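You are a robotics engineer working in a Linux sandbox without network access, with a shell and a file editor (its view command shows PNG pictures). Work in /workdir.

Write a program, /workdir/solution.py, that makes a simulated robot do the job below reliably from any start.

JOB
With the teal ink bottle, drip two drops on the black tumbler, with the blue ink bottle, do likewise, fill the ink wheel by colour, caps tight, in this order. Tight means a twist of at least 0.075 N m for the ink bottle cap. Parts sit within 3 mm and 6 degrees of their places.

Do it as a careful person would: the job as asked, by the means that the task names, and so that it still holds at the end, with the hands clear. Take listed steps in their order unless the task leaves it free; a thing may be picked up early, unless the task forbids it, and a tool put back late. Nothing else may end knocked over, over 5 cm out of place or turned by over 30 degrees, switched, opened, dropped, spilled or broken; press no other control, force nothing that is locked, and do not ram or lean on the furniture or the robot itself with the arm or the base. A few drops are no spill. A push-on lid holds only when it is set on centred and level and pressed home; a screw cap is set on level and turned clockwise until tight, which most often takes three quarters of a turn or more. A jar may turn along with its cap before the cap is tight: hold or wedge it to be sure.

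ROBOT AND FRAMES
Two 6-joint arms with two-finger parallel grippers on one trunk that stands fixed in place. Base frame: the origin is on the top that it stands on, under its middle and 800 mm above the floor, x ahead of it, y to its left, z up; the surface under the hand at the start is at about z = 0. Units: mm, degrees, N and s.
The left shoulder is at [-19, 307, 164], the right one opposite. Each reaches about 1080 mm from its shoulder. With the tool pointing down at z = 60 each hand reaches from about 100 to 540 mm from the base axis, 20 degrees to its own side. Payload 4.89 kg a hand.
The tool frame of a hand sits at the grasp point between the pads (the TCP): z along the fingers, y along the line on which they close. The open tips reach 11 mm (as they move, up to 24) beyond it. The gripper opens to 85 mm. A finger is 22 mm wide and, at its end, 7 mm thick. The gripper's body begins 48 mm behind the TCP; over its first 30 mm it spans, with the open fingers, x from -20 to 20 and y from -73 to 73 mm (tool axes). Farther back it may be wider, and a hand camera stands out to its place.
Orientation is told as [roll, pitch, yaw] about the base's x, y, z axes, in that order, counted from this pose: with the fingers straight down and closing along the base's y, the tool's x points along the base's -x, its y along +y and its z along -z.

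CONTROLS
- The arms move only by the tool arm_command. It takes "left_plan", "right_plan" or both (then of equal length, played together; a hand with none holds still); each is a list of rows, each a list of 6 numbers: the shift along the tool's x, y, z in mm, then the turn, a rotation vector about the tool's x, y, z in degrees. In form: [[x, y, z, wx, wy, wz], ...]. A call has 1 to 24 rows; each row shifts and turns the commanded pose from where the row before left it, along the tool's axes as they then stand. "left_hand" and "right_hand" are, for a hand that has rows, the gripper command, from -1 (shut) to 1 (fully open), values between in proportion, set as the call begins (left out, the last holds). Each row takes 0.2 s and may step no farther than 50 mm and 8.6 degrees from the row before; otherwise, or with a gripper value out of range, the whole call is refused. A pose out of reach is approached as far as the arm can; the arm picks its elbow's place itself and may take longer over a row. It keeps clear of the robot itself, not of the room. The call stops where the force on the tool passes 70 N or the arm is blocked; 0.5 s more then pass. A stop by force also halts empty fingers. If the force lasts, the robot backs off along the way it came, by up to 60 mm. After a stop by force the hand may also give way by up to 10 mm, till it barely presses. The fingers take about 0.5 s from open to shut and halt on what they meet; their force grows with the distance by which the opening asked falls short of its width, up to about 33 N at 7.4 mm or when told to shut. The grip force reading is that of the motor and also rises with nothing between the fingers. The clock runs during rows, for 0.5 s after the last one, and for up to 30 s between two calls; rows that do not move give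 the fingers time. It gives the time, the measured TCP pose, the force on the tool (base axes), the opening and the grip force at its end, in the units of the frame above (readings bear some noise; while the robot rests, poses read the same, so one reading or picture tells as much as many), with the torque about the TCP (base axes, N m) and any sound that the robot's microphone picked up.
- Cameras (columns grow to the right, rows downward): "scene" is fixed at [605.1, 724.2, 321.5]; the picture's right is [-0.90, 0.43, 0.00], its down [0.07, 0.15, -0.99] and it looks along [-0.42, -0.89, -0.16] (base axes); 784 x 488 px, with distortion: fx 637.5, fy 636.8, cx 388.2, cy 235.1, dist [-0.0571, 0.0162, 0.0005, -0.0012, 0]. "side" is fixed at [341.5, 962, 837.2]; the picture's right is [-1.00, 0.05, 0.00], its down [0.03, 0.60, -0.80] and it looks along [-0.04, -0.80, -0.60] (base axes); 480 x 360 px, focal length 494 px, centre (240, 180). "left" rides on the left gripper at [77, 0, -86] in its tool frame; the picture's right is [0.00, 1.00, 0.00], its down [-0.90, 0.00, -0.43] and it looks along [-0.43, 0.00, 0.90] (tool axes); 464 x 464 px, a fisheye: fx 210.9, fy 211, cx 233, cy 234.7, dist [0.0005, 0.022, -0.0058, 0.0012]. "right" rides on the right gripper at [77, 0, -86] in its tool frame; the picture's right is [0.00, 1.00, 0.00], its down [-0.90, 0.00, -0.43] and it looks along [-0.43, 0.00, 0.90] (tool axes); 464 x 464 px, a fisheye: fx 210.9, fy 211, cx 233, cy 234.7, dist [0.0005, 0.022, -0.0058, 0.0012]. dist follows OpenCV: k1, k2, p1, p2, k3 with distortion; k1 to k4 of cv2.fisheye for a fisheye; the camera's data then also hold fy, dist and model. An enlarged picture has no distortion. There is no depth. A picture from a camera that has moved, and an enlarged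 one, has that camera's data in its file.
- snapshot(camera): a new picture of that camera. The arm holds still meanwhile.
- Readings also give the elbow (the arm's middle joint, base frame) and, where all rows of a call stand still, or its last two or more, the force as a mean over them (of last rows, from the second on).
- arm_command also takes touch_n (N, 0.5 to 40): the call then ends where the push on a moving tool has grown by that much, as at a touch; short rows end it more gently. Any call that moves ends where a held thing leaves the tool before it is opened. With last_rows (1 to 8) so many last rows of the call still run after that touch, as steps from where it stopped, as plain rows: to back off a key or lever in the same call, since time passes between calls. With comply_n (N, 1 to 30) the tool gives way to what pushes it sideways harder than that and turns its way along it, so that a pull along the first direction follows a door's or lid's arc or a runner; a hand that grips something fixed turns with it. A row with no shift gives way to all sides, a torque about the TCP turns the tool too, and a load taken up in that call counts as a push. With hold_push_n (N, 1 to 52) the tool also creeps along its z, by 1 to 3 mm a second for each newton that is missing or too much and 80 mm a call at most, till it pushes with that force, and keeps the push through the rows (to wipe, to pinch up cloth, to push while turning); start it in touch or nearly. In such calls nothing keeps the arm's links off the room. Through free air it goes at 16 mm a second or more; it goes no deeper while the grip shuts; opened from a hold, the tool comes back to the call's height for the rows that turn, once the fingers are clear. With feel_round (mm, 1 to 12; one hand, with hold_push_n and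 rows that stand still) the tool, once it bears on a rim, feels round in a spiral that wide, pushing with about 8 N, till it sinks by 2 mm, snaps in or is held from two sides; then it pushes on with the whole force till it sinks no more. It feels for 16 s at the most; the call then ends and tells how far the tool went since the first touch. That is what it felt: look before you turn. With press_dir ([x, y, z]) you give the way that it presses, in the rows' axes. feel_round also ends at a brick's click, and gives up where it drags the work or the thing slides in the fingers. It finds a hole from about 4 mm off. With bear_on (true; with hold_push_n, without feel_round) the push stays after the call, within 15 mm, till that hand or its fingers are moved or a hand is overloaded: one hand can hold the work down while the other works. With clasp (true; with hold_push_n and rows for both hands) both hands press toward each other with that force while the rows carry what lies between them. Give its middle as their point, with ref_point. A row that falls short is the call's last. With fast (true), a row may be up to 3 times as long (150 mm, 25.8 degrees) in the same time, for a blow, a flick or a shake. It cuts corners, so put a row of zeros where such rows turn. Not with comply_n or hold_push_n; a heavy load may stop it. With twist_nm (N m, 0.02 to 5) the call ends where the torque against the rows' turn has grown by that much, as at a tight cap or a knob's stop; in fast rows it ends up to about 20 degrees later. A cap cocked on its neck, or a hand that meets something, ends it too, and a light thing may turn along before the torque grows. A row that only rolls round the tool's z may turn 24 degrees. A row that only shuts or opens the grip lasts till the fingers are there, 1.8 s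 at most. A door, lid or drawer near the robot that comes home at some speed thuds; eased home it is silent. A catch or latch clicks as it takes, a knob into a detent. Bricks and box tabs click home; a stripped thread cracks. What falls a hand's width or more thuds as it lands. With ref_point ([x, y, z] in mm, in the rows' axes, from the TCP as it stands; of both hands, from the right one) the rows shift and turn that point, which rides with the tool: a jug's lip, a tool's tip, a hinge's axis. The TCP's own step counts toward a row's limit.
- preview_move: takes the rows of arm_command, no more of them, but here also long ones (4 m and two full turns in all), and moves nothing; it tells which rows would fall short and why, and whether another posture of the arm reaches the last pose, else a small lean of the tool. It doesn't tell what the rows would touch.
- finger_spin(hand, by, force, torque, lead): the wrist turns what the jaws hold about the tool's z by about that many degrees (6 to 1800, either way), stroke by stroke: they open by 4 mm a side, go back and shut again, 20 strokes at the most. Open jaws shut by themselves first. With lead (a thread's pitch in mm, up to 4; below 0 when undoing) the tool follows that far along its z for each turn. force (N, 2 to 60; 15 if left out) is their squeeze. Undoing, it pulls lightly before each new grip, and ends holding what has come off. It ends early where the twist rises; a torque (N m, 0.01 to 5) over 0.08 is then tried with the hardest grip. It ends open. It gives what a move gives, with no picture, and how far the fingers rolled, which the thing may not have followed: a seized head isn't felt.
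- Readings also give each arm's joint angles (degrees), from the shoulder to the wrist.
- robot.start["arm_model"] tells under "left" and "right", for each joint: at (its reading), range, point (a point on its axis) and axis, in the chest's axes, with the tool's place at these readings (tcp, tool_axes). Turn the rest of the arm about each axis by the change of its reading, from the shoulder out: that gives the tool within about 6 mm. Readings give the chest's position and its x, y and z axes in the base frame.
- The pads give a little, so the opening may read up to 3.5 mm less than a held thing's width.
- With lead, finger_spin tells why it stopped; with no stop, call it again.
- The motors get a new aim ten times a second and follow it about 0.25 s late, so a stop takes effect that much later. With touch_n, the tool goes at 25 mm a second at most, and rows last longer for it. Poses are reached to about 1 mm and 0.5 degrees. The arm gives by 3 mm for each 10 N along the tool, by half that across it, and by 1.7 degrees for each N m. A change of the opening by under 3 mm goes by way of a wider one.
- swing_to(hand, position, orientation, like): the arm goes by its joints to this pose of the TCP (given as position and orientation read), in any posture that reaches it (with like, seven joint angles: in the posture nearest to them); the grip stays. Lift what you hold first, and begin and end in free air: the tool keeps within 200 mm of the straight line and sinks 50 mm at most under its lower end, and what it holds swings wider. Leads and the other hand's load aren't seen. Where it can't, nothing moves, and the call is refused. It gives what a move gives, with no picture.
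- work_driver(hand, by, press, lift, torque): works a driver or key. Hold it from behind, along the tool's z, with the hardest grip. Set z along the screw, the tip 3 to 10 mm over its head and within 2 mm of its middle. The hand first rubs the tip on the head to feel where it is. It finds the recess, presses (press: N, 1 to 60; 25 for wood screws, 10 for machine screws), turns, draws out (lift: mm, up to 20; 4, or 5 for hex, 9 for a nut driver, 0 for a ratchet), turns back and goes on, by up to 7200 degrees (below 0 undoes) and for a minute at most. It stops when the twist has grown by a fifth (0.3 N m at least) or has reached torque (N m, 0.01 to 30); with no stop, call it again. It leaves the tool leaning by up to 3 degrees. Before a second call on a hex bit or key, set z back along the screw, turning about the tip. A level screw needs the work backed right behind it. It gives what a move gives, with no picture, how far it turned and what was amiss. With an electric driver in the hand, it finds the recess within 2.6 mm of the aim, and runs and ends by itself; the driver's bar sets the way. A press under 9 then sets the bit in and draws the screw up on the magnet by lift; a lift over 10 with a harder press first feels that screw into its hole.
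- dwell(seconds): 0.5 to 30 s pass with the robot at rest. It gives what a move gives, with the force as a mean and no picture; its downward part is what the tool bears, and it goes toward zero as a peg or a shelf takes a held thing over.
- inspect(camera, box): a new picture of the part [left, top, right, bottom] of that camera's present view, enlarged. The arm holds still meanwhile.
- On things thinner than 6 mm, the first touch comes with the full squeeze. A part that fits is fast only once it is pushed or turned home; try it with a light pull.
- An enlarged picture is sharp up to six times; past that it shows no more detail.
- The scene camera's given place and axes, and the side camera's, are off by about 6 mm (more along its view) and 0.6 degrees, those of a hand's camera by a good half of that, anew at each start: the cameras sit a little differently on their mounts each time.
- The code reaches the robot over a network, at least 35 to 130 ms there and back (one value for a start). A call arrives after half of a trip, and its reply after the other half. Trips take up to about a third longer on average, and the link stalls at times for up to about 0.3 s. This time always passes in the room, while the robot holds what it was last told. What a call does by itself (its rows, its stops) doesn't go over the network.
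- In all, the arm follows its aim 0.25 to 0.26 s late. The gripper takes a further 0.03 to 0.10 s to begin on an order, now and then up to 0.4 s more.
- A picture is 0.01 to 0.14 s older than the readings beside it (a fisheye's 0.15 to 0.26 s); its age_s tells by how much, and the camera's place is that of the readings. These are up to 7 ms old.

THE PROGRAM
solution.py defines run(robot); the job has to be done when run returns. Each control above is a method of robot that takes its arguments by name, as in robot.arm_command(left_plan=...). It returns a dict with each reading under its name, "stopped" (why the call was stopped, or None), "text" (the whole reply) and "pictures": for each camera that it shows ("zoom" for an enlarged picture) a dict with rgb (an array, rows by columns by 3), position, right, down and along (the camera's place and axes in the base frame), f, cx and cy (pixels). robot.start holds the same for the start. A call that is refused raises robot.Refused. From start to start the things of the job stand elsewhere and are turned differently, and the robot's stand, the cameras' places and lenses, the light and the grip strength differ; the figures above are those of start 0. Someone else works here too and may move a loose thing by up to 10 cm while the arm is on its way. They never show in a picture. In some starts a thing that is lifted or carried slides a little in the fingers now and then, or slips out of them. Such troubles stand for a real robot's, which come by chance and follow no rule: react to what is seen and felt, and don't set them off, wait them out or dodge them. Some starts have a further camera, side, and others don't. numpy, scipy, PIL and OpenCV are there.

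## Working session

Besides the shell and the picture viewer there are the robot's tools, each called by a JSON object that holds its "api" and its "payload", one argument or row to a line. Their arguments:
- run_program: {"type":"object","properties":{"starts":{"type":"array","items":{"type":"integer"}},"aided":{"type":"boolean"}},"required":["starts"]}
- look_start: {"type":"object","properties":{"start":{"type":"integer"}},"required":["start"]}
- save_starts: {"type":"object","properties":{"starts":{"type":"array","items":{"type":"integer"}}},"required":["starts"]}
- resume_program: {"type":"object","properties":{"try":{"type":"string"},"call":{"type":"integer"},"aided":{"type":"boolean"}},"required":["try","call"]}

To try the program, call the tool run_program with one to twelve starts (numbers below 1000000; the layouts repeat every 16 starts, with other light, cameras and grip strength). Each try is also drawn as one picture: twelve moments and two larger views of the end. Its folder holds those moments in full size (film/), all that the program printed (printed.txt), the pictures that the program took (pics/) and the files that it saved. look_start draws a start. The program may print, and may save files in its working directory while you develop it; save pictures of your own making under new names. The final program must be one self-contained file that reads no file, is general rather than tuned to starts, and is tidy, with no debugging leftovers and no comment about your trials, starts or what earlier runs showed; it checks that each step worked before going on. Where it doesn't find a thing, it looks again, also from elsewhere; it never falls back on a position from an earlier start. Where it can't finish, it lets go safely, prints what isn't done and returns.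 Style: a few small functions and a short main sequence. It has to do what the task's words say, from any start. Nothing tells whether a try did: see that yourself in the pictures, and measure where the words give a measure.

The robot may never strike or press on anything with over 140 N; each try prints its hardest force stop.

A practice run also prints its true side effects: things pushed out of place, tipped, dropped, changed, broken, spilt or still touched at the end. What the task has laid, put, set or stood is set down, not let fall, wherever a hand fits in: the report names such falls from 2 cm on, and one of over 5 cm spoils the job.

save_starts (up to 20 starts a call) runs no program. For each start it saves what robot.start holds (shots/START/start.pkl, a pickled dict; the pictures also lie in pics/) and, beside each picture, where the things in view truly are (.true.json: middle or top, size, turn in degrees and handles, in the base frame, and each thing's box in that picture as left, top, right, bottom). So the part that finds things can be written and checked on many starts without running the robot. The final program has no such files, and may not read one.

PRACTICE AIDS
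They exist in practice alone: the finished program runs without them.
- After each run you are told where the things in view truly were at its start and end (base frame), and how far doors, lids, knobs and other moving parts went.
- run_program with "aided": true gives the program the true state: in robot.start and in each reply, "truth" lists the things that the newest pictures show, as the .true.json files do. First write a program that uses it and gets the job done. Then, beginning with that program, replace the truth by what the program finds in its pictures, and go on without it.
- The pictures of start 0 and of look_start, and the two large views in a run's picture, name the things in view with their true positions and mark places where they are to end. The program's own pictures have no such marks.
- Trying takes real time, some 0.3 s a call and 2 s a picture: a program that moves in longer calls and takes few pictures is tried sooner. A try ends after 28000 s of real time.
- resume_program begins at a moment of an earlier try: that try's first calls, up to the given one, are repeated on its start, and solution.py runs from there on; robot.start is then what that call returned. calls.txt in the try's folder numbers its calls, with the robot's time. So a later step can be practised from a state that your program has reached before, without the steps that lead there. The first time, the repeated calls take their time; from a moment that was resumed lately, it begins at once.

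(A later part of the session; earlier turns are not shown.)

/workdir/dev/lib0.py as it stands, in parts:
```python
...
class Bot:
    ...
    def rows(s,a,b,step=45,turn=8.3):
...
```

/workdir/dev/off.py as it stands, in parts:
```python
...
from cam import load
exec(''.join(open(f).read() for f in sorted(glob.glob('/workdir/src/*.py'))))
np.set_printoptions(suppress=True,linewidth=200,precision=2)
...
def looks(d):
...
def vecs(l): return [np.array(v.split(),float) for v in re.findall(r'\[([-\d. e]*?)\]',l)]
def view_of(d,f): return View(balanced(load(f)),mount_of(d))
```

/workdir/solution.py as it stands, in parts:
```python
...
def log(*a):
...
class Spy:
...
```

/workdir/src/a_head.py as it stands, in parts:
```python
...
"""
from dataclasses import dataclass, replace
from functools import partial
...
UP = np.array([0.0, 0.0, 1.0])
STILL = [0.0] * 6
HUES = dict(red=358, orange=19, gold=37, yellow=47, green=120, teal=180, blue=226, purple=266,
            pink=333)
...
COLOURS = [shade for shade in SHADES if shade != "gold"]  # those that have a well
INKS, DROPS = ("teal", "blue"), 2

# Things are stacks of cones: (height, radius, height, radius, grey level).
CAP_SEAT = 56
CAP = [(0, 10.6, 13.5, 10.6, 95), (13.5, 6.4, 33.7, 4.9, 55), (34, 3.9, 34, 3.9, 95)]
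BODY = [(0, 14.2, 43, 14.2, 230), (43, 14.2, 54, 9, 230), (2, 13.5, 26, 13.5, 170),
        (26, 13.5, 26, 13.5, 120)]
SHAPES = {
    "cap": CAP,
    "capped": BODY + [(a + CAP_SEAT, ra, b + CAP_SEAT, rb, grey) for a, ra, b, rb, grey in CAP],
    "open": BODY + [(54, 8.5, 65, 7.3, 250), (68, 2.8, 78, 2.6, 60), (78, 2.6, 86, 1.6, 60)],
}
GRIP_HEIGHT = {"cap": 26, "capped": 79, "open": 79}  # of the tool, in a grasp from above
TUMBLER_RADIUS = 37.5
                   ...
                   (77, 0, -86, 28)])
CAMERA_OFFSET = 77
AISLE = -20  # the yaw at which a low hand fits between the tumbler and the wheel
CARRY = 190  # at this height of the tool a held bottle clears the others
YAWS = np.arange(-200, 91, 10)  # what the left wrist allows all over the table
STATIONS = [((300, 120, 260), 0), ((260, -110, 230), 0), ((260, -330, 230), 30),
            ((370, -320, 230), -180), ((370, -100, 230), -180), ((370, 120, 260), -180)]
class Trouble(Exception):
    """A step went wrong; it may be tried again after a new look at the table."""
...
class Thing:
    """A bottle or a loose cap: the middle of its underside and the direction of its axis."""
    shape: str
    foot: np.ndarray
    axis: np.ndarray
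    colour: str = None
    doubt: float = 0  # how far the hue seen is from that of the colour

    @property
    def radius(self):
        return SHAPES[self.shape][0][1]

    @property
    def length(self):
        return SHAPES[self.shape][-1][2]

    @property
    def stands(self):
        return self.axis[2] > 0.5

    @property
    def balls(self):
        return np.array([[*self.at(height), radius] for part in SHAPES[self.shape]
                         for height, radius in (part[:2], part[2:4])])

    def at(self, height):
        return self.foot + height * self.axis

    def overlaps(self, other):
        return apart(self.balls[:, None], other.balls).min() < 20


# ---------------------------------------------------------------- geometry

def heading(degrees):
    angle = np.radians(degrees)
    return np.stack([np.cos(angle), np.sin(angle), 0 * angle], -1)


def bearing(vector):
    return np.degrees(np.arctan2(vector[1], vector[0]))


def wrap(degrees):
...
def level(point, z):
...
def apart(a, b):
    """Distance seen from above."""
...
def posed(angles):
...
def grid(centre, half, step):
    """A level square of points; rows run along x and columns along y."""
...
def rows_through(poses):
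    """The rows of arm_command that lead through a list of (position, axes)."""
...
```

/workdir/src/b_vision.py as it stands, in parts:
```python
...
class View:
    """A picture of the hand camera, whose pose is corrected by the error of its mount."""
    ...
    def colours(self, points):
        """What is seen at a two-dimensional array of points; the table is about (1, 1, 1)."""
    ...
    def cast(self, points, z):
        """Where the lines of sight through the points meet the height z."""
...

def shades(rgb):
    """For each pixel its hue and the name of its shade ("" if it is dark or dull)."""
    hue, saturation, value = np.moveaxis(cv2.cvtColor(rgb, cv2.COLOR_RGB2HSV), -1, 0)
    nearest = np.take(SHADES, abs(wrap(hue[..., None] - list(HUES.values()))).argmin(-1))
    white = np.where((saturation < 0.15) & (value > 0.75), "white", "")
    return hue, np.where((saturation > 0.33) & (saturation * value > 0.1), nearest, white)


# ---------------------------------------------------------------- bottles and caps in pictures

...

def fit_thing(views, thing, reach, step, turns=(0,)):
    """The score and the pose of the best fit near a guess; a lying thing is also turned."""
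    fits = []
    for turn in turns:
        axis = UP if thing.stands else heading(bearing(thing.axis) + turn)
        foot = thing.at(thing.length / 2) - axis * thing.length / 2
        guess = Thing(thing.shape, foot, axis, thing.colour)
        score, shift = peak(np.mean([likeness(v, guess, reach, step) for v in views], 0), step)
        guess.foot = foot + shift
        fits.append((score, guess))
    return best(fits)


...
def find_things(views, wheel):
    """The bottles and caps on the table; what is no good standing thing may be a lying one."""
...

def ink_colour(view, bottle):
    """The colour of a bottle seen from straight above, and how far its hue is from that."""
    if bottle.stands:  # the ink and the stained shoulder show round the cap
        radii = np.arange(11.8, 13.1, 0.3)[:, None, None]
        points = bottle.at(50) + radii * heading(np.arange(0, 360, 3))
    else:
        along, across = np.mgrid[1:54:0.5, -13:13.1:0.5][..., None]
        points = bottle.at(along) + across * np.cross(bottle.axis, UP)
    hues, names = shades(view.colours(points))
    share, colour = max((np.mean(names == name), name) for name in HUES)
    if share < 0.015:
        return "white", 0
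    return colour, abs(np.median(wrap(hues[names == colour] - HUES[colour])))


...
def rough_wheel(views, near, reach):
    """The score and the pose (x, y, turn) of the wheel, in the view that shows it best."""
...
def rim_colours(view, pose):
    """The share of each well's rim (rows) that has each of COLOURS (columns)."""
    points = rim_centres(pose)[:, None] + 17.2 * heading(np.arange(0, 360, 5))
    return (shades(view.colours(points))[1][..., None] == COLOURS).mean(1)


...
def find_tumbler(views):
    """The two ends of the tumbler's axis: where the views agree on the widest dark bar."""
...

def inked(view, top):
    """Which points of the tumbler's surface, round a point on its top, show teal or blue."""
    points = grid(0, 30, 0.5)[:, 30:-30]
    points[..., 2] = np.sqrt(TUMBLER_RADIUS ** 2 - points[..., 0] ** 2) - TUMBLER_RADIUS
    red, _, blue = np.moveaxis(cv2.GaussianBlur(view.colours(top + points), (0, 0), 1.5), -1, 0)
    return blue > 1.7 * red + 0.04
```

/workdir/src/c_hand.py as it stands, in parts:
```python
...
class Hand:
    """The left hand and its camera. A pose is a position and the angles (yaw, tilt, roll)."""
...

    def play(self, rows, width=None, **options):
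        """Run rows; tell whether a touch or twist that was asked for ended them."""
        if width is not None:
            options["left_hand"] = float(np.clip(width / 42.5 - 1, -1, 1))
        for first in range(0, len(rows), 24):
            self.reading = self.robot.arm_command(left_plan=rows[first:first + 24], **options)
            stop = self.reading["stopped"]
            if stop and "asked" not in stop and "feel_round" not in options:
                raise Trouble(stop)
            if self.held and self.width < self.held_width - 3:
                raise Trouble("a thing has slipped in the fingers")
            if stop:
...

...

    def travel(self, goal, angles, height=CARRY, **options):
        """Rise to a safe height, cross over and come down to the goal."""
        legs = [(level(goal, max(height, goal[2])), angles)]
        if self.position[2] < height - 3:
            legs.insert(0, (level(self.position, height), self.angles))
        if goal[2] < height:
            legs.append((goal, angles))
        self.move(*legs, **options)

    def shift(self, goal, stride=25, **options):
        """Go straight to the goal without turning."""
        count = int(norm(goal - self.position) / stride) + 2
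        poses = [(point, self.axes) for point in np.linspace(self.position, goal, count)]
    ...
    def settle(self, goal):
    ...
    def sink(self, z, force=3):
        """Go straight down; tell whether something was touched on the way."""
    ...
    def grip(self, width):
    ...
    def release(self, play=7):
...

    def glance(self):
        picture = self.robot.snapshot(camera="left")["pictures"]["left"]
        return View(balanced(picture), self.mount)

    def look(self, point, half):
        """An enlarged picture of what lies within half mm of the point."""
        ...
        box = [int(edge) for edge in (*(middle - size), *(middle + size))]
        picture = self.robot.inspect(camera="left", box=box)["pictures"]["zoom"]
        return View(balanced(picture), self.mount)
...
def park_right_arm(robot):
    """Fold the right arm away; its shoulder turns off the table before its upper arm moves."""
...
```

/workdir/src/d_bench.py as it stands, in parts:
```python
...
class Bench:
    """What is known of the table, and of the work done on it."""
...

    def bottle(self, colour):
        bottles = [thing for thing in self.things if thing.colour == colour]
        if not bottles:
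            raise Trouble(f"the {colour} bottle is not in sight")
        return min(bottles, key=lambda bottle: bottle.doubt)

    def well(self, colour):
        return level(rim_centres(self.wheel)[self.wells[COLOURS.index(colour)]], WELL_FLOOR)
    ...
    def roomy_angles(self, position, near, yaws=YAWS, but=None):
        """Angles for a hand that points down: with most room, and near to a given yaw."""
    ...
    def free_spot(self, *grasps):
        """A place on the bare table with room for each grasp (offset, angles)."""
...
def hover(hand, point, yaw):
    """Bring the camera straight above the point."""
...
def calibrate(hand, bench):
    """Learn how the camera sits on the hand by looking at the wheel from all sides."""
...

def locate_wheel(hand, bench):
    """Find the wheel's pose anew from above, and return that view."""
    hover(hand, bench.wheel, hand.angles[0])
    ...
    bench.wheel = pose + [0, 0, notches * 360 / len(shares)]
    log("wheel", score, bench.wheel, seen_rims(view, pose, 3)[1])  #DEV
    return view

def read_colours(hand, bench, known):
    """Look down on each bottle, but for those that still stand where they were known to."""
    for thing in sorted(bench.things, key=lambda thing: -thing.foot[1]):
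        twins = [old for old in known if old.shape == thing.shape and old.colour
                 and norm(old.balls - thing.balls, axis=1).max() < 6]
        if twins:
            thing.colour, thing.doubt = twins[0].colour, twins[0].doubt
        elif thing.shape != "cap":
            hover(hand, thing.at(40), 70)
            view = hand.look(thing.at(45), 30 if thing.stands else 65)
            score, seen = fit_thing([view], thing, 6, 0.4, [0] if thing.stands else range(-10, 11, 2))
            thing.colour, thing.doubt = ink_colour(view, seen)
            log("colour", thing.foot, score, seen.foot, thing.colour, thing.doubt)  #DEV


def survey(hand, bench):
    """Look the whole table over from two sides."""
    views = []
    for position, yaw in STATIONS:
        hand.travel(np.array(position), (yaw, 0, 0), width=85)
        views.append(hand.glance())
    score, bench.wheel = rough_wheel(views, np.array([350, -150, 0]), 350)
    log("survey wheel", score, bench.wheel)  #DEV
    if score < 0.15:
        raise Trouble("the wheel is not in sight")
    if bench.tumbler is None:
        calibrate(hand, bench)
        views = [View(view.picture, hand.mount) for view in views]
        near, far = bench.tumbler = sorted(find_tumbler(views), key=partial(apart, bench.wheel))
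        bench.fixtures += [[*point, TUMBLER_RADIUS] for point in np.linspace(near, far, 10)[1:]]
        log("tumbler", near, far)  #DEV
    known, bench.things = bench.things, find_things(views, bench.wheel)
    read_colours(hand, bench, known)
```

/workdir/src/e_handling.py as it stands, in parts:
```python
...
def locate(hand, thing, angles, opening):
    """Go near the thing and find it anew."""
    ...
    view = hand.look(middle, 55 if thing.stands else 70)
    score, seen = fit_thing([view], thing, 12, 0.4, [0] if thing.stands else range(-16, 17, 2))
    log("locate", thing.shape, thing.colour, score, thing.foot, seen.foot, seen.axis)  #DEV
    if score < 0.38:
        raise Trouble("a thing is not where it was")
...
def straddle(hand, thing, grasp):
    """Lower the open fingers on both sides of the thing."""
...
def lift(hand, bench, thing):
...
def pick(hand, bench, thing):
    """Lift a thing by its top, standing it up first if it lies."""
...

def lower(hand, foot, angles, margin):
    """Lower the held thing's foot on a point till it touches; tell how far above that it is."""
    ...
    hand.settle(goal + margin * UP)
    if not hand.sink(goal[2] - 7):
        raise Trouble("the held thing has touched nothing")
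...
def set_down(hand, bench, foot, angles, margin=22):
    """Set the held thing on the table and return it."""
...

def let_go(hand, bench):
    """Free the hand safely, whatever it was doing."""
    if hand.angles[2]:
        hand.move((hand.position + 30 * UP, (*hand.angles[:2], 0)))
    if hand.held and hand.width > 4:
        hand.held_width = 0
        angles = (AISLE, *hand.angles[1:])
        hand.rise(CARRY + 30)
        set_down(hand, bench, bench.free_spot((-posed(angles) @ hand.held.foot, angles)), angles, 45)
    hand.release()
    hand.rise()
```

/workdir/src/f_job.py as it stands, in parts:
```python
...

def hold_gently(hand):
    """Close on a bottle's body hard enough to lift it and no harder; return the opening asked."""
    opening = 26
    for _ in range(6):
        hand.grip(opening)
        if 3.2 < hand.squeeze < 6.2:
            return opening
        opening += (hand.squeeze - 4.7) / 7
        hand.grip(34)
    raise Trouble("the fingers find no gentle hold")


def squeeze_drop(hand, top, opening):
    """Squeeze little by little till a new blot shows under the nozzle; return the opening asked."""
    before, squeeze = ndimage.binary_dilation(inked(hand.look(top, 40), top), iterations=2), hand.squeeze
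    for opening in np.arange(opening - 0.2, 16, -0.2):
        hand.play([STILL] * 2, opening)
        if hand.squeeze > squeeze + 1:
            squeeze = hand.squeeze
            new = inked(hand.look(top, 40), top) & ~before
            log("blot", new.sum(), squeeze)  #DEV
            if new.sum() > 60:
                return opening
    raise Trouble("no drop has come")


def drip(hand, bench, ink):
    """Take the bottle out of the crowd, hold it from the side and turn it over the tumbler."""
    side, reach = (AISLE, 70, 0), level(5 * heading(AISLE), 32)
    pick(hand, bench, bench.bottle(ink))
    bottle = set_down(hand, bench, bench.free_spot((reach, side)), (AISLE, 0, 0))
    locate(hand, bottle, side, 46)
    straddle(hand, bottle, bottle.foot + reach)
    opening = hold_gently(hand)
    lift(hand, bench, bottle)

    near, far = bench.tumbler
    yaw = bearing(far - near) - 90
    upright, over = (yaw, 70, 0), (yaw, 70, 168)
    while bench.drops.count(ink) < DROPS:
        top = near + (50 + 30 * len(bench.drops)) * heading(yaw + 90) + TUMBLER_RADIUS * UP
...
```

```bash
cd /workdir && cp -r src src_v1 && python3 - <<'E'
import re
def sub(f,a,b):
    s=open('src/'+f).read(); assert s.count(a)==1,(f,a,s.count(a)); open('src/'+f,'w').write(s.replace(a,b))
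def cut(f,a,b,new):
    s=open('src/'+f).read(); i=s.index(a); j=s.index(b,i) if b else len(s); open('src/'+f,'w').write(s[:i]+new+s[j:])
f='a_head.py'
sub(f,'from dataclasses','import time\nfrom dataclasses')
cut(f,'HUES = ','INKS, DROPS','''HUES = dict(gold=37, red=358, orange=19, yellow=47, green=120, teal=180, blue=226, purple=266,
            pink=333)
SHADES = [*HUES, "white"]
COLOURS = SHADES[1:]  # gold has no well
''')
sub(f,'''    doubt: float = 0  # how far the hue seen is from that of the colour''','''    shades: np.ndarray = None  # how well each of SHADES suits it''')
sub(f,'"capped": 79','"capped": 76')
sub(f,'CAP_SEAT = 56\n','CAP_SEAT, COLLAR = 56, 13.5\n')
sub(f,'CAP = [(0, 10.6, 13.5, 10.6, 95), (13.5, 6.4,','CAP = [(0, 10.6, COLLAR, 10.6, 95), (COLLAR, 6.4,')
sub(f,'CAMERA_OFFSET = 77','CAMERA_OFFSET, FINGERTIPS = 77, 24')
f='b_vision.py'
cut(f,'def shades(rgb)','# ------','''def shades(rgb):
    """For each pixel, how well each of SHADES suits it."""
    hue, saturation, value = np.dsplit(cv2.cvtColor(rgb, cv2.COLOR_RGB2HSV), 3)
    vivid = np.clip(5 * saturation - 1, 0, 1) * (saturation * value > 0.08)
    return np.dstack([vivid * np.exp(-(wrap(hue - list(HUES.values())) / 12) ** 2),
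                      (saturation < 0.15) & (value > 0.75)])


''')
cut(f,'def ink_colour','# ------','''def ink_shades(view, bottle):
    """How well each of SHADES suits a bottle seen from straight above; no colour means white."""
    if bottle.stands:  # the ink and the stained shoulder show round the cap
        radii = np.arange(10.4, 13.2, 0.3)[:, None, None]
        points = bottle.at(50) + radii * heading(np.arange(0, 360, 3))
    else:
        along, across = np.mgrid[1:54:0.5, -13:13.1:0.5][..., None]
        points = bottle.at(along) + across * np.cross(bottle.axis, UP)
    shares = np.append(shades(view.colours(points)).mean((0, 1))[:-1], 0.008)
    return shares / shares.max()


''')
sub(f,'''    return (shades(view.colours(points))[1][..., None] == COLOURS).mean(1)''','''    return shades(view.colours(points)).mean(1)[:, 1:]''')
sub(f,'guess = Thing(thing.shape, foot, axis, thing.colour)','guess = Thing(thing.shape, foot, axis)')
cut(f,'\n\n\n\ndef inked',None,'''

def blueness(view, top):
    """How blue or teal the tumbler's surface is, on a strip across a point on its top."""
    points = grid(0, 27, 0.5)[26:, 32:-32]
    points[..., 2] = np.sqrt(TUMBLER_RADIUS ** 2 - points[..., 0] ** 2) - TUMBLER_RADIUS
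    red, _, blue = np.dsplit(cv2.GaussianBlur(view.colours(top + points), (0, 0), 2), 3)
    return (blue - red) / (blue + red + 0.1)
''')
E
tail -15 src/b_vision.py
cat > dev/t15.py <<'E'
exec(open('/workdir/dev/off.py').read())
for d in sorted(glob.glob('/workdir/runs/'+sys.argv[1])):
    for n,f,l,t,pose in looks(d):
        if f is None: continue
        if l.startswith('colour'):
            v=view_of(d,f); foot=vecs(l)[1]
            if foot[2]>1: continue
            s=ink_shades(v,Thing('capped',foot,UP)); o=np.argsort(-s)
            print(l.split()[-2],'>',SHADES[o[0]],SHADES[o[1]],'%.2f'%s[o[1]],end=' | ')
    print()
    W=[x for x in looks(d) if x[2].startswith('wheel') and x[1]]
    for n,f,l,t,pose in W[:1]+W[8:12]:
        s=rim_colours(view_of(d,f),vecs(l)[0])
        if n==W[0][0]: wells=linear_sum_assignment(s.T, maximize=True)[1]; print(wells)
        print(s[wells].diagonal(), np.array([np.roll(s, -n, 0)[wells].trace() for n in range(9)]))
E
python3 dev/t15.py '023_*'
```

```text
            spread, axes = np.linalg.eigh(np.cov(patch.T))
            width, length = np.sqrt(12 * spread[1:])
            if abs(width / 2 - TUMBLER_RADIUS) < 8 and 170 < length < 260:
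                bars.append((len(patch), patch.mean(0) + np.outer([-1, 1], length / 2 * axes[:, 2])))
    if not bars:
        raise Trouble("the tumbler is not in sight")
    return best(bars)[1]


def blueness(view, top):
    """How blue or teal the tumbler's surface is, on a strip across a point on its top."""
    points = grid(0, 27, 0.5)[26:, 32:-32]
    points[..., 2] = np.sqrt(TUMBLER_RADIUS ** 2 - points[..., 0] ** 2) - TUMBLER_RADIUS
    red, _, blue = np.dsplit(cv2.GaussianBlur(view.colours(top + points), (0, 0), 2), 3)
    return (blue - red) / (blue + red + 0.1)
white > white gold 0.00 | red > red white 0.09 | teal > teal white 0.03 | orange > orange gold 0.09 | blue > blue white 0.04 | green > green white 0.06 | purple > purple white 0.19 | yellow > yellow gold 0.54 | gold > gold yellow 0.58 | pink > pink white 0.26 | blue > blue white 0.04 | 
[3 2 1 0 8 7 6 5 4]
[1.   0.99 0.98 0.85 0.97 0.99 0.99 0.98 1.  ] [8.74 0.05 0.01 0.   0.   0.   0.   0.02 0.03]
[0.53 0.53 0.65 0.29 0.5  0.49 0.48 0.98 0.38] [4.82 0.02 0.01 0.07 0.   0.06 0.   0.05 0.13]
[0.61 0.62 0.71 0.43 0.58 0.51 0.54 0.69 0.01] [4.71 0.03 0.01 0.04 0.   0.   0.   0.01 0.09]
[0.58 0.5  0.63 0.33 0.55 0.49 0.41 0.69 0.  ] [4.19 0.03 0.01 0.07 0.   0.01 0.   0.01 0.12]
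[0.55 0.5  0.63 0.32 0.5  0.47 0.37 0.68 0.  ] [4.02 0.02 0.01 0.   0.   0.   0.   0.01 0.14]
white > white gold 0.00 | red > red orange 0.09 | teal > teal white 0.03 | orange > orange gold 0.10 | blue > blue white 0.04 | yellow > yellow gold 0.50 | purple > purple white 0.23 | pink > pink white 0.15 | green > green white 0.07 | gold > gold yellow 0.69 | 
[3 2 1 0 8 7 6 5 4]
[1.   0.98 0.99 0.96 0.97 1.   0.95 0.96 1.  ] [8.81 0.06 0.01 0.   0.   0.   0.   0.01 0.03]
[0.57 0.68 0.72 0.97 0.55 0.49 0.52 0.65 0.  ] [5.15 0.07 0.   0.01 0.   0.   0.   0.   0.06]
[0.57 0.68 0.71 0.58 0.51 0.49 0.54 0.66 0.01] [4.75 0.09 0.01 0.01 0.   0.   0.   0.   0.07]
white > white gold 0.00 | red > red white 0.09 | teal > teal white 0.03 | blue > blue white 0.04 | yellow > yellow gold 0.50 | purple > purple white 0.14 | orange > orange gold 0.08 | green > green white 0.11 | white > pink white 0.76 | gold > gold yellow 0.65 | 
red > red white 0.10 | white > white gold 0.00 | orange > orange gold 0.10 | teal > teal white 0.03 | blue > blue white 0.04 | green > green white 0.06 | purple > purple white 0.14 | yellow > yellow gold 0.57 | 
[3 2 1 0 8 7 6 5 4]
[0.99 0.99 0.97 0.81 0.96 0.99 0.96 0.96 1.  ] [8.64 0.04 0.01 0.   0.   0.   0.   0.02 0.03]
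[0.61 0.66 0.72 0.47 0.63 0.52 0.54 0.98 0.26] [5.4  0.04 0.01 0.04 0.   0.   0.   0.01 0.08]
[0.61 0.67 0.72 0.46 0.63 0.47 0.54 0.65 0.  ] [4.73 0.03 0.01 0.03 0.   0.   0.   0.01 0.07]
[0.59 0.54 0.65 0.32 0.53 0.52 0.4  0.66 0.01] [4.23 0.03 0.01 0.06 0.   0.   0.   0.01 0.11]
[0.59 0.55 0.63 0.33 0.53 0.5  0.41 0.66 0.  ] [4.2  0.03 0.01 0.   0.   0.   0.   0.01 0.11]
```

```bash
cd /workdir && cat > dev/t16.py <<'E'
exec(open('/workdir/dev/off.py').read())
ims=[]
for r,c in (('35',43),('32',46),('33',41),('35',27),('32',28),('44',30)):
    d='/workdir/runs/023_start'+r
    n,f,l,t,pose=[x for x in looks(d) if x[0]==c][0]
    v=view_of(d,f); foot=vecs(l)[1]
    rgb=v.colours(grid(level(foot,50),19,0.15)); hsv=cv2.cvtColor(rgb,cv2.COLOR_RGB2HSV)
    ims.append(np.vstack([np.uint8(np.clip(rgb*230,0,255))[:,:,::-1],np.uint8(np.clip(np.dstack([hsv[...,1]]*3)*500,0,255))]))
    h=cv2.cvtColor(v.colours(level(foot,50)+np.arange(10.4,13.2,0.3)[:,None,None]*heading(np.arange(0,360,3))),cv2.COLOR_RGB2HSV)
    print(r,c,np.percentile(h[...,1],[50,90,95,97,99]),np.percentile(h[...,1]*h[...,2],[50,90,95,97,99]))
cv2.imwrite('view/a.png',np.hstack(ims))
E
python3 dev/t16.py
```

```text
35 43 [0.04 0.08 0.1  0.12 0.45] [0.02 0.03 0.04 0.07 0.13]
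32 46 [0.05 0.1  0.2  0.46 0.71] [0.02 0.03 0.06 0.13 0.32]
33 41 [0.06 0.15 0.6  0.63 0.65] [0.02 0.04 0.22 0.26 0.27]
35 27 [0.03 0.08 0.09 0.09 0.11] [0.01 0.03 0.04 0.04 0.04]
32 28 [0.03 0.11 0.13 0.15 0.16] [0.02 0.03 0.04 0.05 0.05]
44 30 [0.03 0.09 0.1  0.11 0.12] [0.02 0.03 0.04 0.05 0.05]
```

View /workdir/view/a.png

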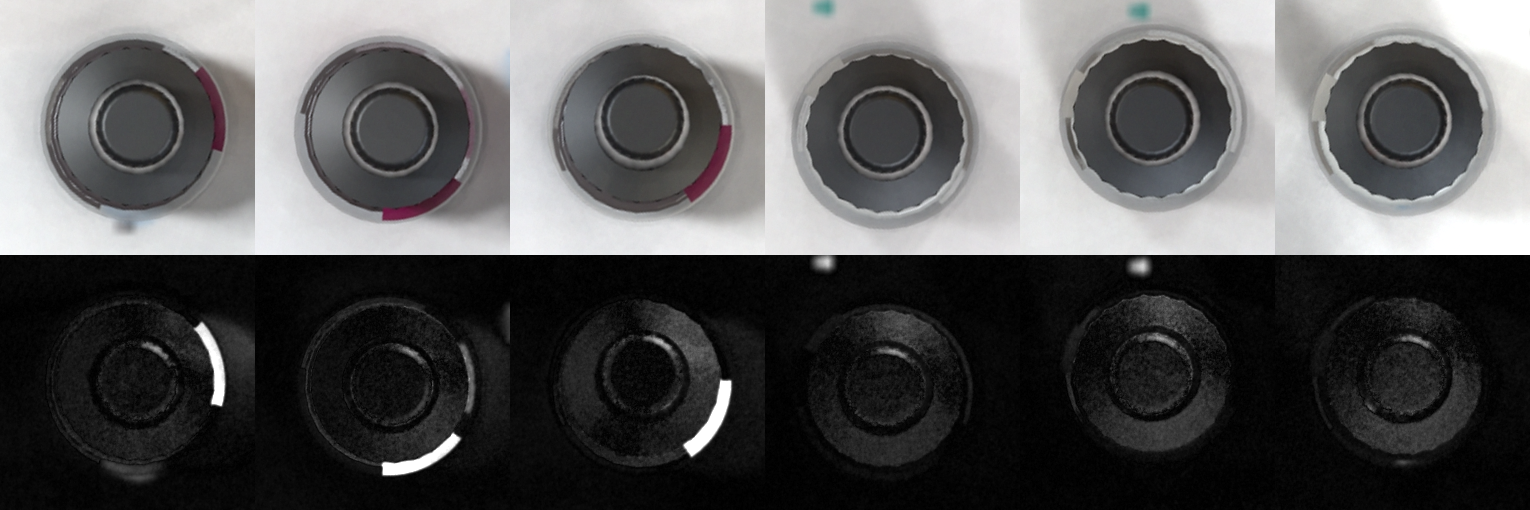

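```bash
cd /workdir && cat > dev/ed.py <<'E'
def sub(f,a,b):
    s=open('/workdir/src/'+f).read(); assert s.count(a)==1,(f,a,s.count(a)); open('/workdir/src/'+f,'w').write(s.replace(a,b))
def cut(f,a,b,new):
    s=open('/workdir/src/'+f).read(); i=s.index(a); j=s.index(b,i+1) if b else len(s); open('/workdir/src/'+f,'w').write(s[:i]+new+s[j:])
A,B,C,D,E,F='a_head.py b_vision.py c_hand.py d_bench.py e_handling.py f_job.py'.split()
E
python3 - <<'EE'
exec(open('/workdir/dev/ed.py').read())
sub(B,'np.arange(10.4, 13.2, 0.3)','np.arange(11.8, 14.3, 0.3)')
sub(B,'[:-1], 0.008)','[:-1], 0.015)')

cut(C,'    def play(','    def travel(','''    @property
    def slipped(self):
        return self.held and (self.width < self.held_width - 3 or self.squeeze < 1)

    def play(self, rows, width=None, **options):
        """Run rows; tell whether a touch or twist that was asked for ended them."""
        if width is not None:
            options["left_hand"] = float(np.clip(width / 42.5 - 1, -1, 1))
        for first in range(0, len(rows), 24):
            self.reading = self.robot.arm_command(left_plan=rows[first:first + 24], **options)
            stop = self.reading["stopped"]
            if stop and "asked" not in stop and "feel_round" not in options:
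                raise Trouble(stop)
            if self.slipped:
                raise Trouble("a thing has slipped in the fingers")
            if stop:
                return True
        return False

    def move(self, *legs, stride=45, **options):
        """Go through legs of (position, angles) in straight lines, resting at each corner."""
        path = [(self.position, self.angles)]
        for goal, goal_angles in legs:
            start, angles = path[-1]
            turn = np.subtract(goal_angles, angles)
            count = int(max(norm(goal - start) / stride, abs(turn).sum() / 7.5)) + 1
            path += [(start + share * (goal - start), angles + share * turn)
                     for share in [*np.arange(1, count + 1) / count, 1]]
        poses = [(self.position, self.axes)] + [(point, posed(angles)) for point, angles in path[1:]]
        try:
            self.play(rows_through(poses), **options)
        finally:
            self.angles = min(path[::-1], key=lambda pose: round(10 * norm(posed(pose[1]) - self.axes)))[1]

''')
cut(C,'    def travel(','    def shift(','''    def travel(self, goal, angles, height=CARRY, **options):
        """Rise to a safe height, cross over and come down to the goal."""
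        if apart(goal, self.position) < 10 and np.allclose(angles, self.angles, atol=2):
            height = goal[2]
        legs = [(level(goal, max(height, goal[2])), angles)]
        if self.position[2] < height - 3:
            legs.insert(0, (level(self.position, height), self.angles))
        if goal[2] < height:
            legs.append((goal, angles))
        self.move(*legs, **options)

''')
sub(C,'''    def glance(self):
''','''    def glance(self):
        time.sleep(PICTURE_AGE)
''')
sub(C,'''        picture = self.robot.inspect(''','''        time.sleep(PICTURE_AGE)
        picture = self.robot.inspect(''')
sub(A,'AISLE = ','PICTURE_AGE = 0.3  # for so long a picture may still show the arm on its way\nAISLE = ')
s=open('src/'+C).read().rstrip()+'\n'; open('src/'+C,'w').write('\n\n'+s.lstrip())

cut(D,'    def bottle(','    def well(','''    def bottle(self, colour):
        for thing in self.things:
            if thing.colour == colour:
                return thing
        raise Trouble(f"the {colour} bottle is not in sight")

''')
sub(D,'''    log("wheel", score''','''    for colour, bottle in bench.seated.items():
        bottle.foot = bench.well(colour)
    log("wheel", score''')
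cut(D,'def read_colours',None,'''def read_colours(hand, bench, known):
    """Look down on each bottle that is not where one was known to be, and deal out the colours."""
    bottles = [thing for thing in bench.things if thing.shape != "cap"]
    for bottle in sorted(bottles, key=lambda bottle: -bottle.foot[1]):
        twins = [old for old in known
                 if old.shape == bottle.shape and norm(old.balls - bottle.balls, axis=1).max() < 6]
        if twins:
            bottle.shades = twins[0].shades
            continue
        hover(hand, bottle.at(40), 70)
        view = hand.look(bottle.at(45), 30 if bottle.stands else 65)
        score, seen = fit_thing([view], bottle, 6, 0.4, range(-10, 11, 2))
        bottle.shades = ink_shades(view, seen) * (score > FOUND)
        log("colour", bottle.foot, score, seen.foot, bottle.shades, SHADES[bottle.shades.argmax()], 0)  #DEV
    free = [shade not in bench.seated for shade in SHADES]
    suits = np.reshape([bottle.shades for bottle in bottles], (-1, len(SHADES))) * free
    for i, j in zip(*linear_sum_assignment(suits, maximize=True)):
        bottles[i].colour = SHADES[j] if suits[i, j] > 0.3 else None


def survey(hand, bench, offset):
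    """Look the whole table over from two sides."""
    views = []
    for position, yaw in STATIONS:
        hand.travel(position + offset, (yaw, 0, 0), width=85)
        views.append(hand.glance())
    score, wheel = rough_wheel(views, np.array([350, -150, 0]), 350)
    log("survey wheel", score, wheel)  #DEV
    if score < 0.15:
        raise Trouble("the wheel is not in sight")
    bench.wheel = wheel
    if bench.tumbler is None:
        calibrate(hand, bench)
        views = [View(view.picture, hand.mount) for view in views]
        near, far = bench.tumbler = sorted(find_tumbler(views), key=partial(apart, bench.wheel))
        bench.fixtures += [[*point, TUMBLER_RADIUS] for point in np.linspace(near, far, 10)[1:]]
        log("tumbler", near, far)  #DEV
    else:
        locate_wheel(hand, bench)
    complete = {*bench.seated, *(thing.colour for thing in bench.things)} >= {*COLOURS}
    known, bench.things = bench.things if complete else [], find_things(views, bench.wheel)
    read_colours(hand, bench, known)
''')
sub(D,'''def locate_wheel(hand, bench):
    """Find the wheel's pose anew from above, and return that view."""''','''def locate_wheel(hand, bench):
    """Find the wheel's pose anew from above, and return that view."""''')
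sub(B,'def fit_thing(views, thing, reach, step, turns=(0,)):','def fit_thing(views, thing, reach, step, turns=()):')
sub(B,'''    for turn in turns:
        axis = UP''','''    for turn in [0] if thing.stands else turns:
        axis = UP''')
sub(A,'GRIP_HEIGHT = ','FOUND = 0.27  # the share of its outline that shows a thing to be there\nGRIP_HEIGHT = ')

sub(E,'fit_thing([view], thing, 12, 0.4, [0] if thing.stands else range(-16, 17, 2))','fit_thing([view], thing, 14, 0.4, range(-16, 17, 2))')
sub(E,'if score < 0.38:','if score < FOUND or apart(seen.at(thing.length / 2), middle) > 13:')
sub(E,'def lower(hand, foot, angles, margin):','def lower(hand, foot, angles, margin, force=3):')
sub(E,'hand.sink(goal[2] - 7)','hand.sink(goal[2] - 7, force)')
cut(E,'def let_go',None,'''def let_go(hand, bench):
    """Free the hand safely, whatever it was doing."""
    hand.held_width = 8
    if hand.slipped or not hand.held:
        hand.release()
    above = level(hand.position, min(max(hand.position[2], CARRY) + 30, 300))
    hand.move((above, hand.angles), (above, hand.angles * [1, 1, 0]))
    if hand.held:
        angles = (AISLE, hand.angles[1], 0)
        set_down(hand, bench, bench.free_spot((-posed(angles) @ hand.held.foot, angles)), angles, 45)
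''')

cut(F,'def hold_gently',None,'''def hold_gently(hand):
    """Close on a bottle's body hard enough to lift it and no harder; return the opening asked."""
    opening = 26
    for _ in range(8):
        hand.grip(opening)
        if hand.squeeze < 2.9:
            opening -= 0.4
        elif hand.squeeze > 5.5:
            opening += 0.3
            hand.grip(34)
        else:
            return opening
    raise Trouble("the fingers find no gentle hold")


def squeeze_drop(hand, top, opening):
    """Squeeze little by little till a new blot shows under the nozzle; return the opening asked."""
    before, squeezes = blueness(hand.look(top, 40), top), [hand.squeeze] * 2
    for opening in np.arange(opening - 0.25, 15, -0.25):
        hand.grip(opening)
        squeezes.append(hand.squeeze)
        if squeezes[-1] > min(squeezes[-3:]) + 1:
            change = (blueness(hand.look(top, 40), top) - before).max()
            log("blot", change, hand.squeeze)  #DEV
            if change > 0.15:
                return opening
    raise Trouble("no drop has come")


def drip(hand, bench, ink):
    """Take the bottle out of the crowd, hold it from the side and turn it over the tumbler."""
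    down, side, reach = (AISLE, 0, 0), (AISLE, 70, 0), level(5 * heading(AISLE), 32)
    pick(hand, bench, bench.bottle(ink))
    bottle = set_down(hand, bench, bench.free_spot((reach, side)), down)
    locate(hand, bottle, down, 46)
    hand.move((level(bottle.foot + reach, 125), side))
    straddle(hand, bottle, bottle.foot + reach)
    opening = hold_gently(hand)
    lift(hand, bench, bottle)

    near, far = bench.tumbler
    yaw = bearing(far - near) - 90
    upright, over = (yaw, 70, 0), (yaw, 70, 168)
    while bench.drops.count(ink) < DROPS:
        top = near + (45 + 38 * len(bench.drops)) * heading(yaw + 90) + TUMBLER_RADIUS * UP
        goal = top + level(15 * heading(yaw), 55) - posed(over) @ hand.held.at(bottle.length)
        if not hand.angles[2]:
            hand.travel(goal + 30 * UP, upright)
        hand.move((goal, over), (goal, over), stride=20)
        opening = squeeze_drop(hand, top, opening)
        bench.drops.append(ink)
    hand.move((hand.position + 30 * UP, upright))
    set_down(hand, bench, bench.free_spot((reach, side)), side)


def seat(hand, bench, colour):
    """Stand a bottle in the well of its colour."""
    pick(hand, bench, bench.bottle(colour))
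    locate_wheel(hand, bench)
    well = bench.well(colour)
    angles = bench.roomy_angles(well + GRIP_HEIGHT["capped"] * UP, hand.angles[0])
    short = lower(hand, well, angles, 30, force=9)
    log("seat", colour, short)  #DEV
    if short > 9 and short - feel_round(hand) > 9:
        raise Trouble(f"the {colour} bottle does not go into its well")
    bench.seated[colour] = replace(hand.held, foot=well, axis=UP)
    hand.release()


def feel_round(hand):
    """Search for the opening under the held thing; tell how far it has sunk."""
    height = hand.position[2]
    hand.play([STILL] * 2, hold_push_n=8, feel_round=3.5)
    return height - hand.position[2]


def set_cap(hand, bench, colour):
    """Set a loose cap on a bottle in the wheel and start its thread."""
    caps = [thing for thing in bench.things if thing.shape == "cap"]
    if not caps:
        raise Trouble("no loose cap is in sight")
    pick(hand, bench, max(caps, key=lambda cap: (cap.stands, cap.foot[1])))
    locate_wheel(hand, bench)
    for offset in [0, *2.2 * heading(np.array([0, 180, 60, 240, 120, 300]))]:
        short = lower(hand, bench.well(colour) + CAP_SEAT * UP + offset, (YAWS[-1], 0, 0), 40)
        log("cap", colour, short)  #DEV
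        if short < COLLAR:  # it has passed the nozzle's tip
            break
    if short > 6 and short - feel_round(hand) > 8:
        raise Trouble("the cap does not go on its neck")
    hand.held, bench.seated[colour].shape = None, "capped"
    turn(hand, 230, hold_push_n=10)
    hand.release()


def turn(hand, degrees, **options):
    """Turn clockwise about the tool's axis; tell whether the twist asked for was met."""
    yaw = hand.angles[0] - degrees / 2
    try:
        return hand.play([STILL] * 4 + [[0, 0, 0, 0, 0, degrees / 20]] * 20, **options)
    finally:
        hand.angles = np.array([yaw + wrap(hand.reading["left_orientation"][2] - yaw), 0, 0])


def tighten(hand, bench, colour):
    """Bear down on the cap's collar, so that the bottle cannot turn along, and twist the cap."""
    home = bench.well(colour) + (CAP_SEAT + COLLAR + FINGERTIPS) * UP
    for _ in range(4):
        hand.travel(home + 28 * UP, (YAWS[-1], 0, 0), home[2] + 28)
        hand.shift(home + 24 * UP, width=15)
        hand.settle(home + 24 * UP)
        if not hand.sink(home[2] - 6) or hand.position[2] > home[2] + 6:
            raise Trouble(f"the cap of the {colour} bottle is not where it should be")
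        hand.grip(0)
        hand.play([STILL] * 3, hold_push_n=40, bear_on=True)
        met = turn(hand, 160, hold_push_n=40, twist_nm=0.13)
        log("tight", colour, met, hand.position[2] - home[2])  #DEV
        hand.shift(hand.position + 3 * UP, width=20)
        if met:
            bench.tight.add(colour)
            return
    raise Trouble(f"the cap of the {colour} bottle does not get tight")


def check_wheel(hand, bench):
    """See that each bottle that was put in the wheel is still there."""
    view = locate_wheel(hand, bench)
    for colour, bottle in list(bench.seated.items()):
        score, seen = fit_thing([view], bottle, 3, 0.4)
        log("check", colour, score, seen.foot - bottle.foot)  #DEV


def work(hand, bench):
    """Do what is left of the job."""
    for ink in INKS:
        if bench.drops.count(ink) < DROPS:
            drip(hand, bench, ink)
    for bottle in sorted(bench.things, key=lambda thing: (not thing.stands, -thing.foot[1])):
        if bottle.colour in COLOURS:
            seat(hand, bench, bottle.colour)
    if len(bench.seated) < len(COLOURS):
        raise Trouble("a bottle is not in sight")
    for colour in COLOURS:
        if bench.seated[colour].shape == "open":
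            set_cap(hand, bench, colour)
    locate_wheel(hand, bench)
    for colour in COLOURS:
        if colour not in bench.tight:
            tighten(hand, bench, colour)
    check_wheel(hand, bench)


def undone(bench):
    return ([f"dripping the {ink} ink" for ink in INKS if bench.drops.count(ink) < DROPS]
            + [f"seating the {colour} bottle" for colour in COLOURS if colour not in bench.seated]
            + [f"tightening the {colour} cap" for colour in COLOURS if colour not in bench.tight])


def run(robot):
    robot = Spy(robot)  #DEV
    hand, bench = Hand(robot), Bench(robot.start)
    for attempt in range(ATTEMPTS):
        try:
            if bench.wheel is None:
                hand.travel(np.array([400, 0, 300]), (0, 0, 0), 300)
                park_right_arm(robot)
            survey(hand, bench, 20 * heading(137 * attempt) * (attempt > 0))
            work(hand, bench)
            break
        except (Trouble, robot.Refused) as trouble:
            print("Trouble:", trouble)
            log("TROUBLE", trouble)  #DEV
            for _ in range(3):
                with suppress(Trouble, robot.Refused):
                    let_go(hand, bench)
                    break
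    print("Not done: " + ", ".join(undone(bench)) if undone(bench) else "Done.")
''')
sub(A,'from dataclasses','from contextlib import suppress\nfrom dataclasses')
sub(A,'INKS, DROPS = ("teal", "blue"), 2','INKS, DROPS = ("teal", "blue"), 2\nATTEMPTS = 10\nATTEMPTS = 4  #DEV')
EE
python3 dev/t15.py '023_*' | grep '>' ; grep -h '^colour' runs/023_*/log.txt | awk -F']' '{print $2}' | awk '{printf "%s ",$1}'; dev/build.sh; python3 -m pyflakes solution.py
```

```text
white > white gold 0.00 | red > red white 0.19 | teal > teal white 0.07 | orange > orange gold 0.09 | blue > blue white 0.08 | green > green white 0.13 | purple > purple white 0.48 | yellow > yellow gold 0.54 | gold > gold yellow 0.59 | pink > pink white 0.17 | blue > blue white 0.12 | 
white > white gold 0.00 | red > red white 0.15 | teal > teal white 0.10 | orange > orange gold 0.10 | blue > blue white 0.12 | yellow > yellow gold 0.53 | purple > purple white 0.84 | pink > pink white 0.16 | green > green white 0.16 | gold > gold yellow 0.67 | 
white > white gold 0.00 | red > red white 0.16 | teal > teal white 0.06 | blue > blue white 0.13 | yellow > yellow gold 0.50 | purple > purple white 0.33 | orange > orange red 0.08 | green > green white 0.12 | white > pink white 0.24 | gold > gold yellow 0.62 | 
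red > red white 0.15 | white > white gold 0.00 | orange > orange gold 0.09 | teal > teal white 0.08 | blue > blue white 0.08 | green > green white 0.11 | purple > purple white 0.29 | yellow > yellow gold 0.52 | 
0.36 0.37 0.6 0.38 0.59 0.28 0.36 0.4 0.41 0.36 0.63 0.36 0.48 0.58 0.46 0.64 0.42 0.39 0.42 0.44 0.45 0.34 0.38 0.58 0.62 0.41 0.4 0.38 0.28 0.34 0.42 0.39 0.33 0.43 0.61 0.61 0.32 0.41 0.37 0.46 0.59 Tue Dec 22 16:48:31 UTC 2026
python3.13: No module named pyflakes
```

```bash
cd /workdir && cat > dev/t17.py <<'E'
exec(open('/workdir/dev/off.py').read())
data=[]
for d in sorted(glob.glob('/workdir/runs/023_*')):
    for n,f,l,t,pose in looks(d):
        if f is None: continue
        if l.startswith('colour') and l.split()[-2] not in ('teal','blue'): k='top'; sh='capped'
        elif l.startswith('locate capped'): k='loc'; sh='capped'
        elif l.startswith('locate cap '): k='cap'; sh='cap'
        else: continue
        foot=vecs(l)[1]
        if foot[2]<1: data.append((k,sh,view_of(d,f),foot))
print(len(data))
def ev(cap):
    SHAPES['cap']=cap; SHAPES['capped']=BODY + [(a + CAP_SEAT, ra, b + CAP_SEAT, rb, grey) for a, ra, b, rb, grey in cap]
    r={}
    for k,sh,v,foot in data: r.setdefault(k,[]).append(fit_thing([v],Thing(sh,foot,UP),3,0.4)[0])
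    print(cap,{k:(round(float(np.mean(x)),3),round(min(x),2)) for k,x in r.items()},flush=True)
for r in (10.6,11,11.3,11.6):
  for h in (12.5,13.5,14.5):
    ev([(0,r,h,r,95),(13.5,6.4,33.7,4.9,55),(34,3.9,34,3.9,95)])
ims=[]
for k,sh,v,foot in [x for x in data if x[0]=='cap'][:3]+[x for x in data if x[0]=='loc'][:2]:
    c=v.cast(foot+[0,0,17+(56 if sh=='capped' else 0)],30)
    ims.append(np.uint8(np.clip(v.colours(grid(c,25 if sh=='cap' else 35,1/6 if sh=='cap' else 35/150))**0.6*230,0,255))[:,:,::-1])
cv2.imwrite('view/a.png',np.hstack(ims))
E
python3 dev/t17.py
```

```text
60
[(0, 10.6, 12.5, 10.6, 95), (13.5, 6.4, 33.7, 4.9, 55), (34, 3.9, 34, 3.9, 95)] {'top': (0.386, 0.29), 'loc': (0.531, 0.33), 'cap': (0.691, 0.66)}
[(0, 10.6, 13.5, 10.6, 95), (13.5, 6.4, 33.7, 4.9, 55), (34, 3.9, 34, 3.9, 95)] {'top': (0.389, 0.29), 'loc': (0.532, 0.32), 'cap': (0.698, 0.67)}
[(0, 10.6, 14.5, 10.6, 95), (13.5, 6.4, 33.7, 4.9, 55), (34, 3.9, 34, 3.9, 95)] {'top': (0.392, 0.29), 'loc': (0.513, 0.29), 'cap': (0.687, 0.66)}
[(0, 11, 12.5, 11, 95), (13.5, 6.4, 33.7, 4.9, 55), (34, 3.9, 34, 3.9, 95)] {'top': (0.408, 0.3), 'loc': (0.511, 0.29), 'cap': (0.686, 0.65)}
[(0, 11, 13.5, 11, 95), (13.5, 6.4, 33.7, 4.9, 55), (34, 3.9, 34, 3.9, 95)] {'top': (0.412, 0.3), 'loc': (0.489, 0.25), 'cap': (0.667, 0.63)}
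[(0, 11, 14.5, 11, 95), (13.5, 6.4, 33.7, 4.9, 55), (34, 3.9, 34, 3.9, 95)] {'top': (0.416, 0.31), 'loc': (0.457, 0.25), 'cap': (0.64, 0.61)}
[(0, 11.3, 12.5, 11.3, 95), (13.5, 6.4, 33.7, 4.9, 55), (34, 3.9, 34, 3.9, 95)] {'top': (0.431, 0.34), 'loc': (0.47, 0.23), 'cap': (0.628, 0.59)}
[(0, 11.3, 13.5, 11.3, 95), (13.5, 6.4, 33.7, 4.9, 55), (34, 3.9, 34, 3.9, 95)] {'top': (0.435, 0.36), 'loc': (0.438, 0.23), 'cap': (0.6, 0.56)}
[(0, 11.3, 14.5, 11.3, 95), (13.5, 6.4, 33.7, 4.9, 55), (34, 3.9, 34, 3.9, 95)] {'top': (0.439, 0.37), 'loc': (0.406, 0.22), 'cap': (0.568, 0.53)}
[(0, 11.6, 12.5, 11.6, 95), (13.5, 6.4, 33.7, 4.9, 55), (34, 3.9, 34, 3.9, 95)] {'top': (0.451, 0.36), 'loc': (0.42, 0.22), 'cap': (0.554, 0.52)}
[(0, 11.6, 13.5, 11.6, 95), (13.5, 6.4, 33.7, 4.9, 55), (34, 3.9, 34, 3.9, 95)] {'top': (0.454, 0.36), 'loc': (0.387, 0.21), 'cap': (0.527, 0.48)}
[(0, 11.6, 14.5, 11.6, 95), (13.5, 6.4, 33.7, 4.9, 55), (34, 3.9, 34, 3.9, 95)] {'top': (0.456, 0.36), 'loc': (0.365, 0.19), 'cap': (0.505, 0.46)}
```

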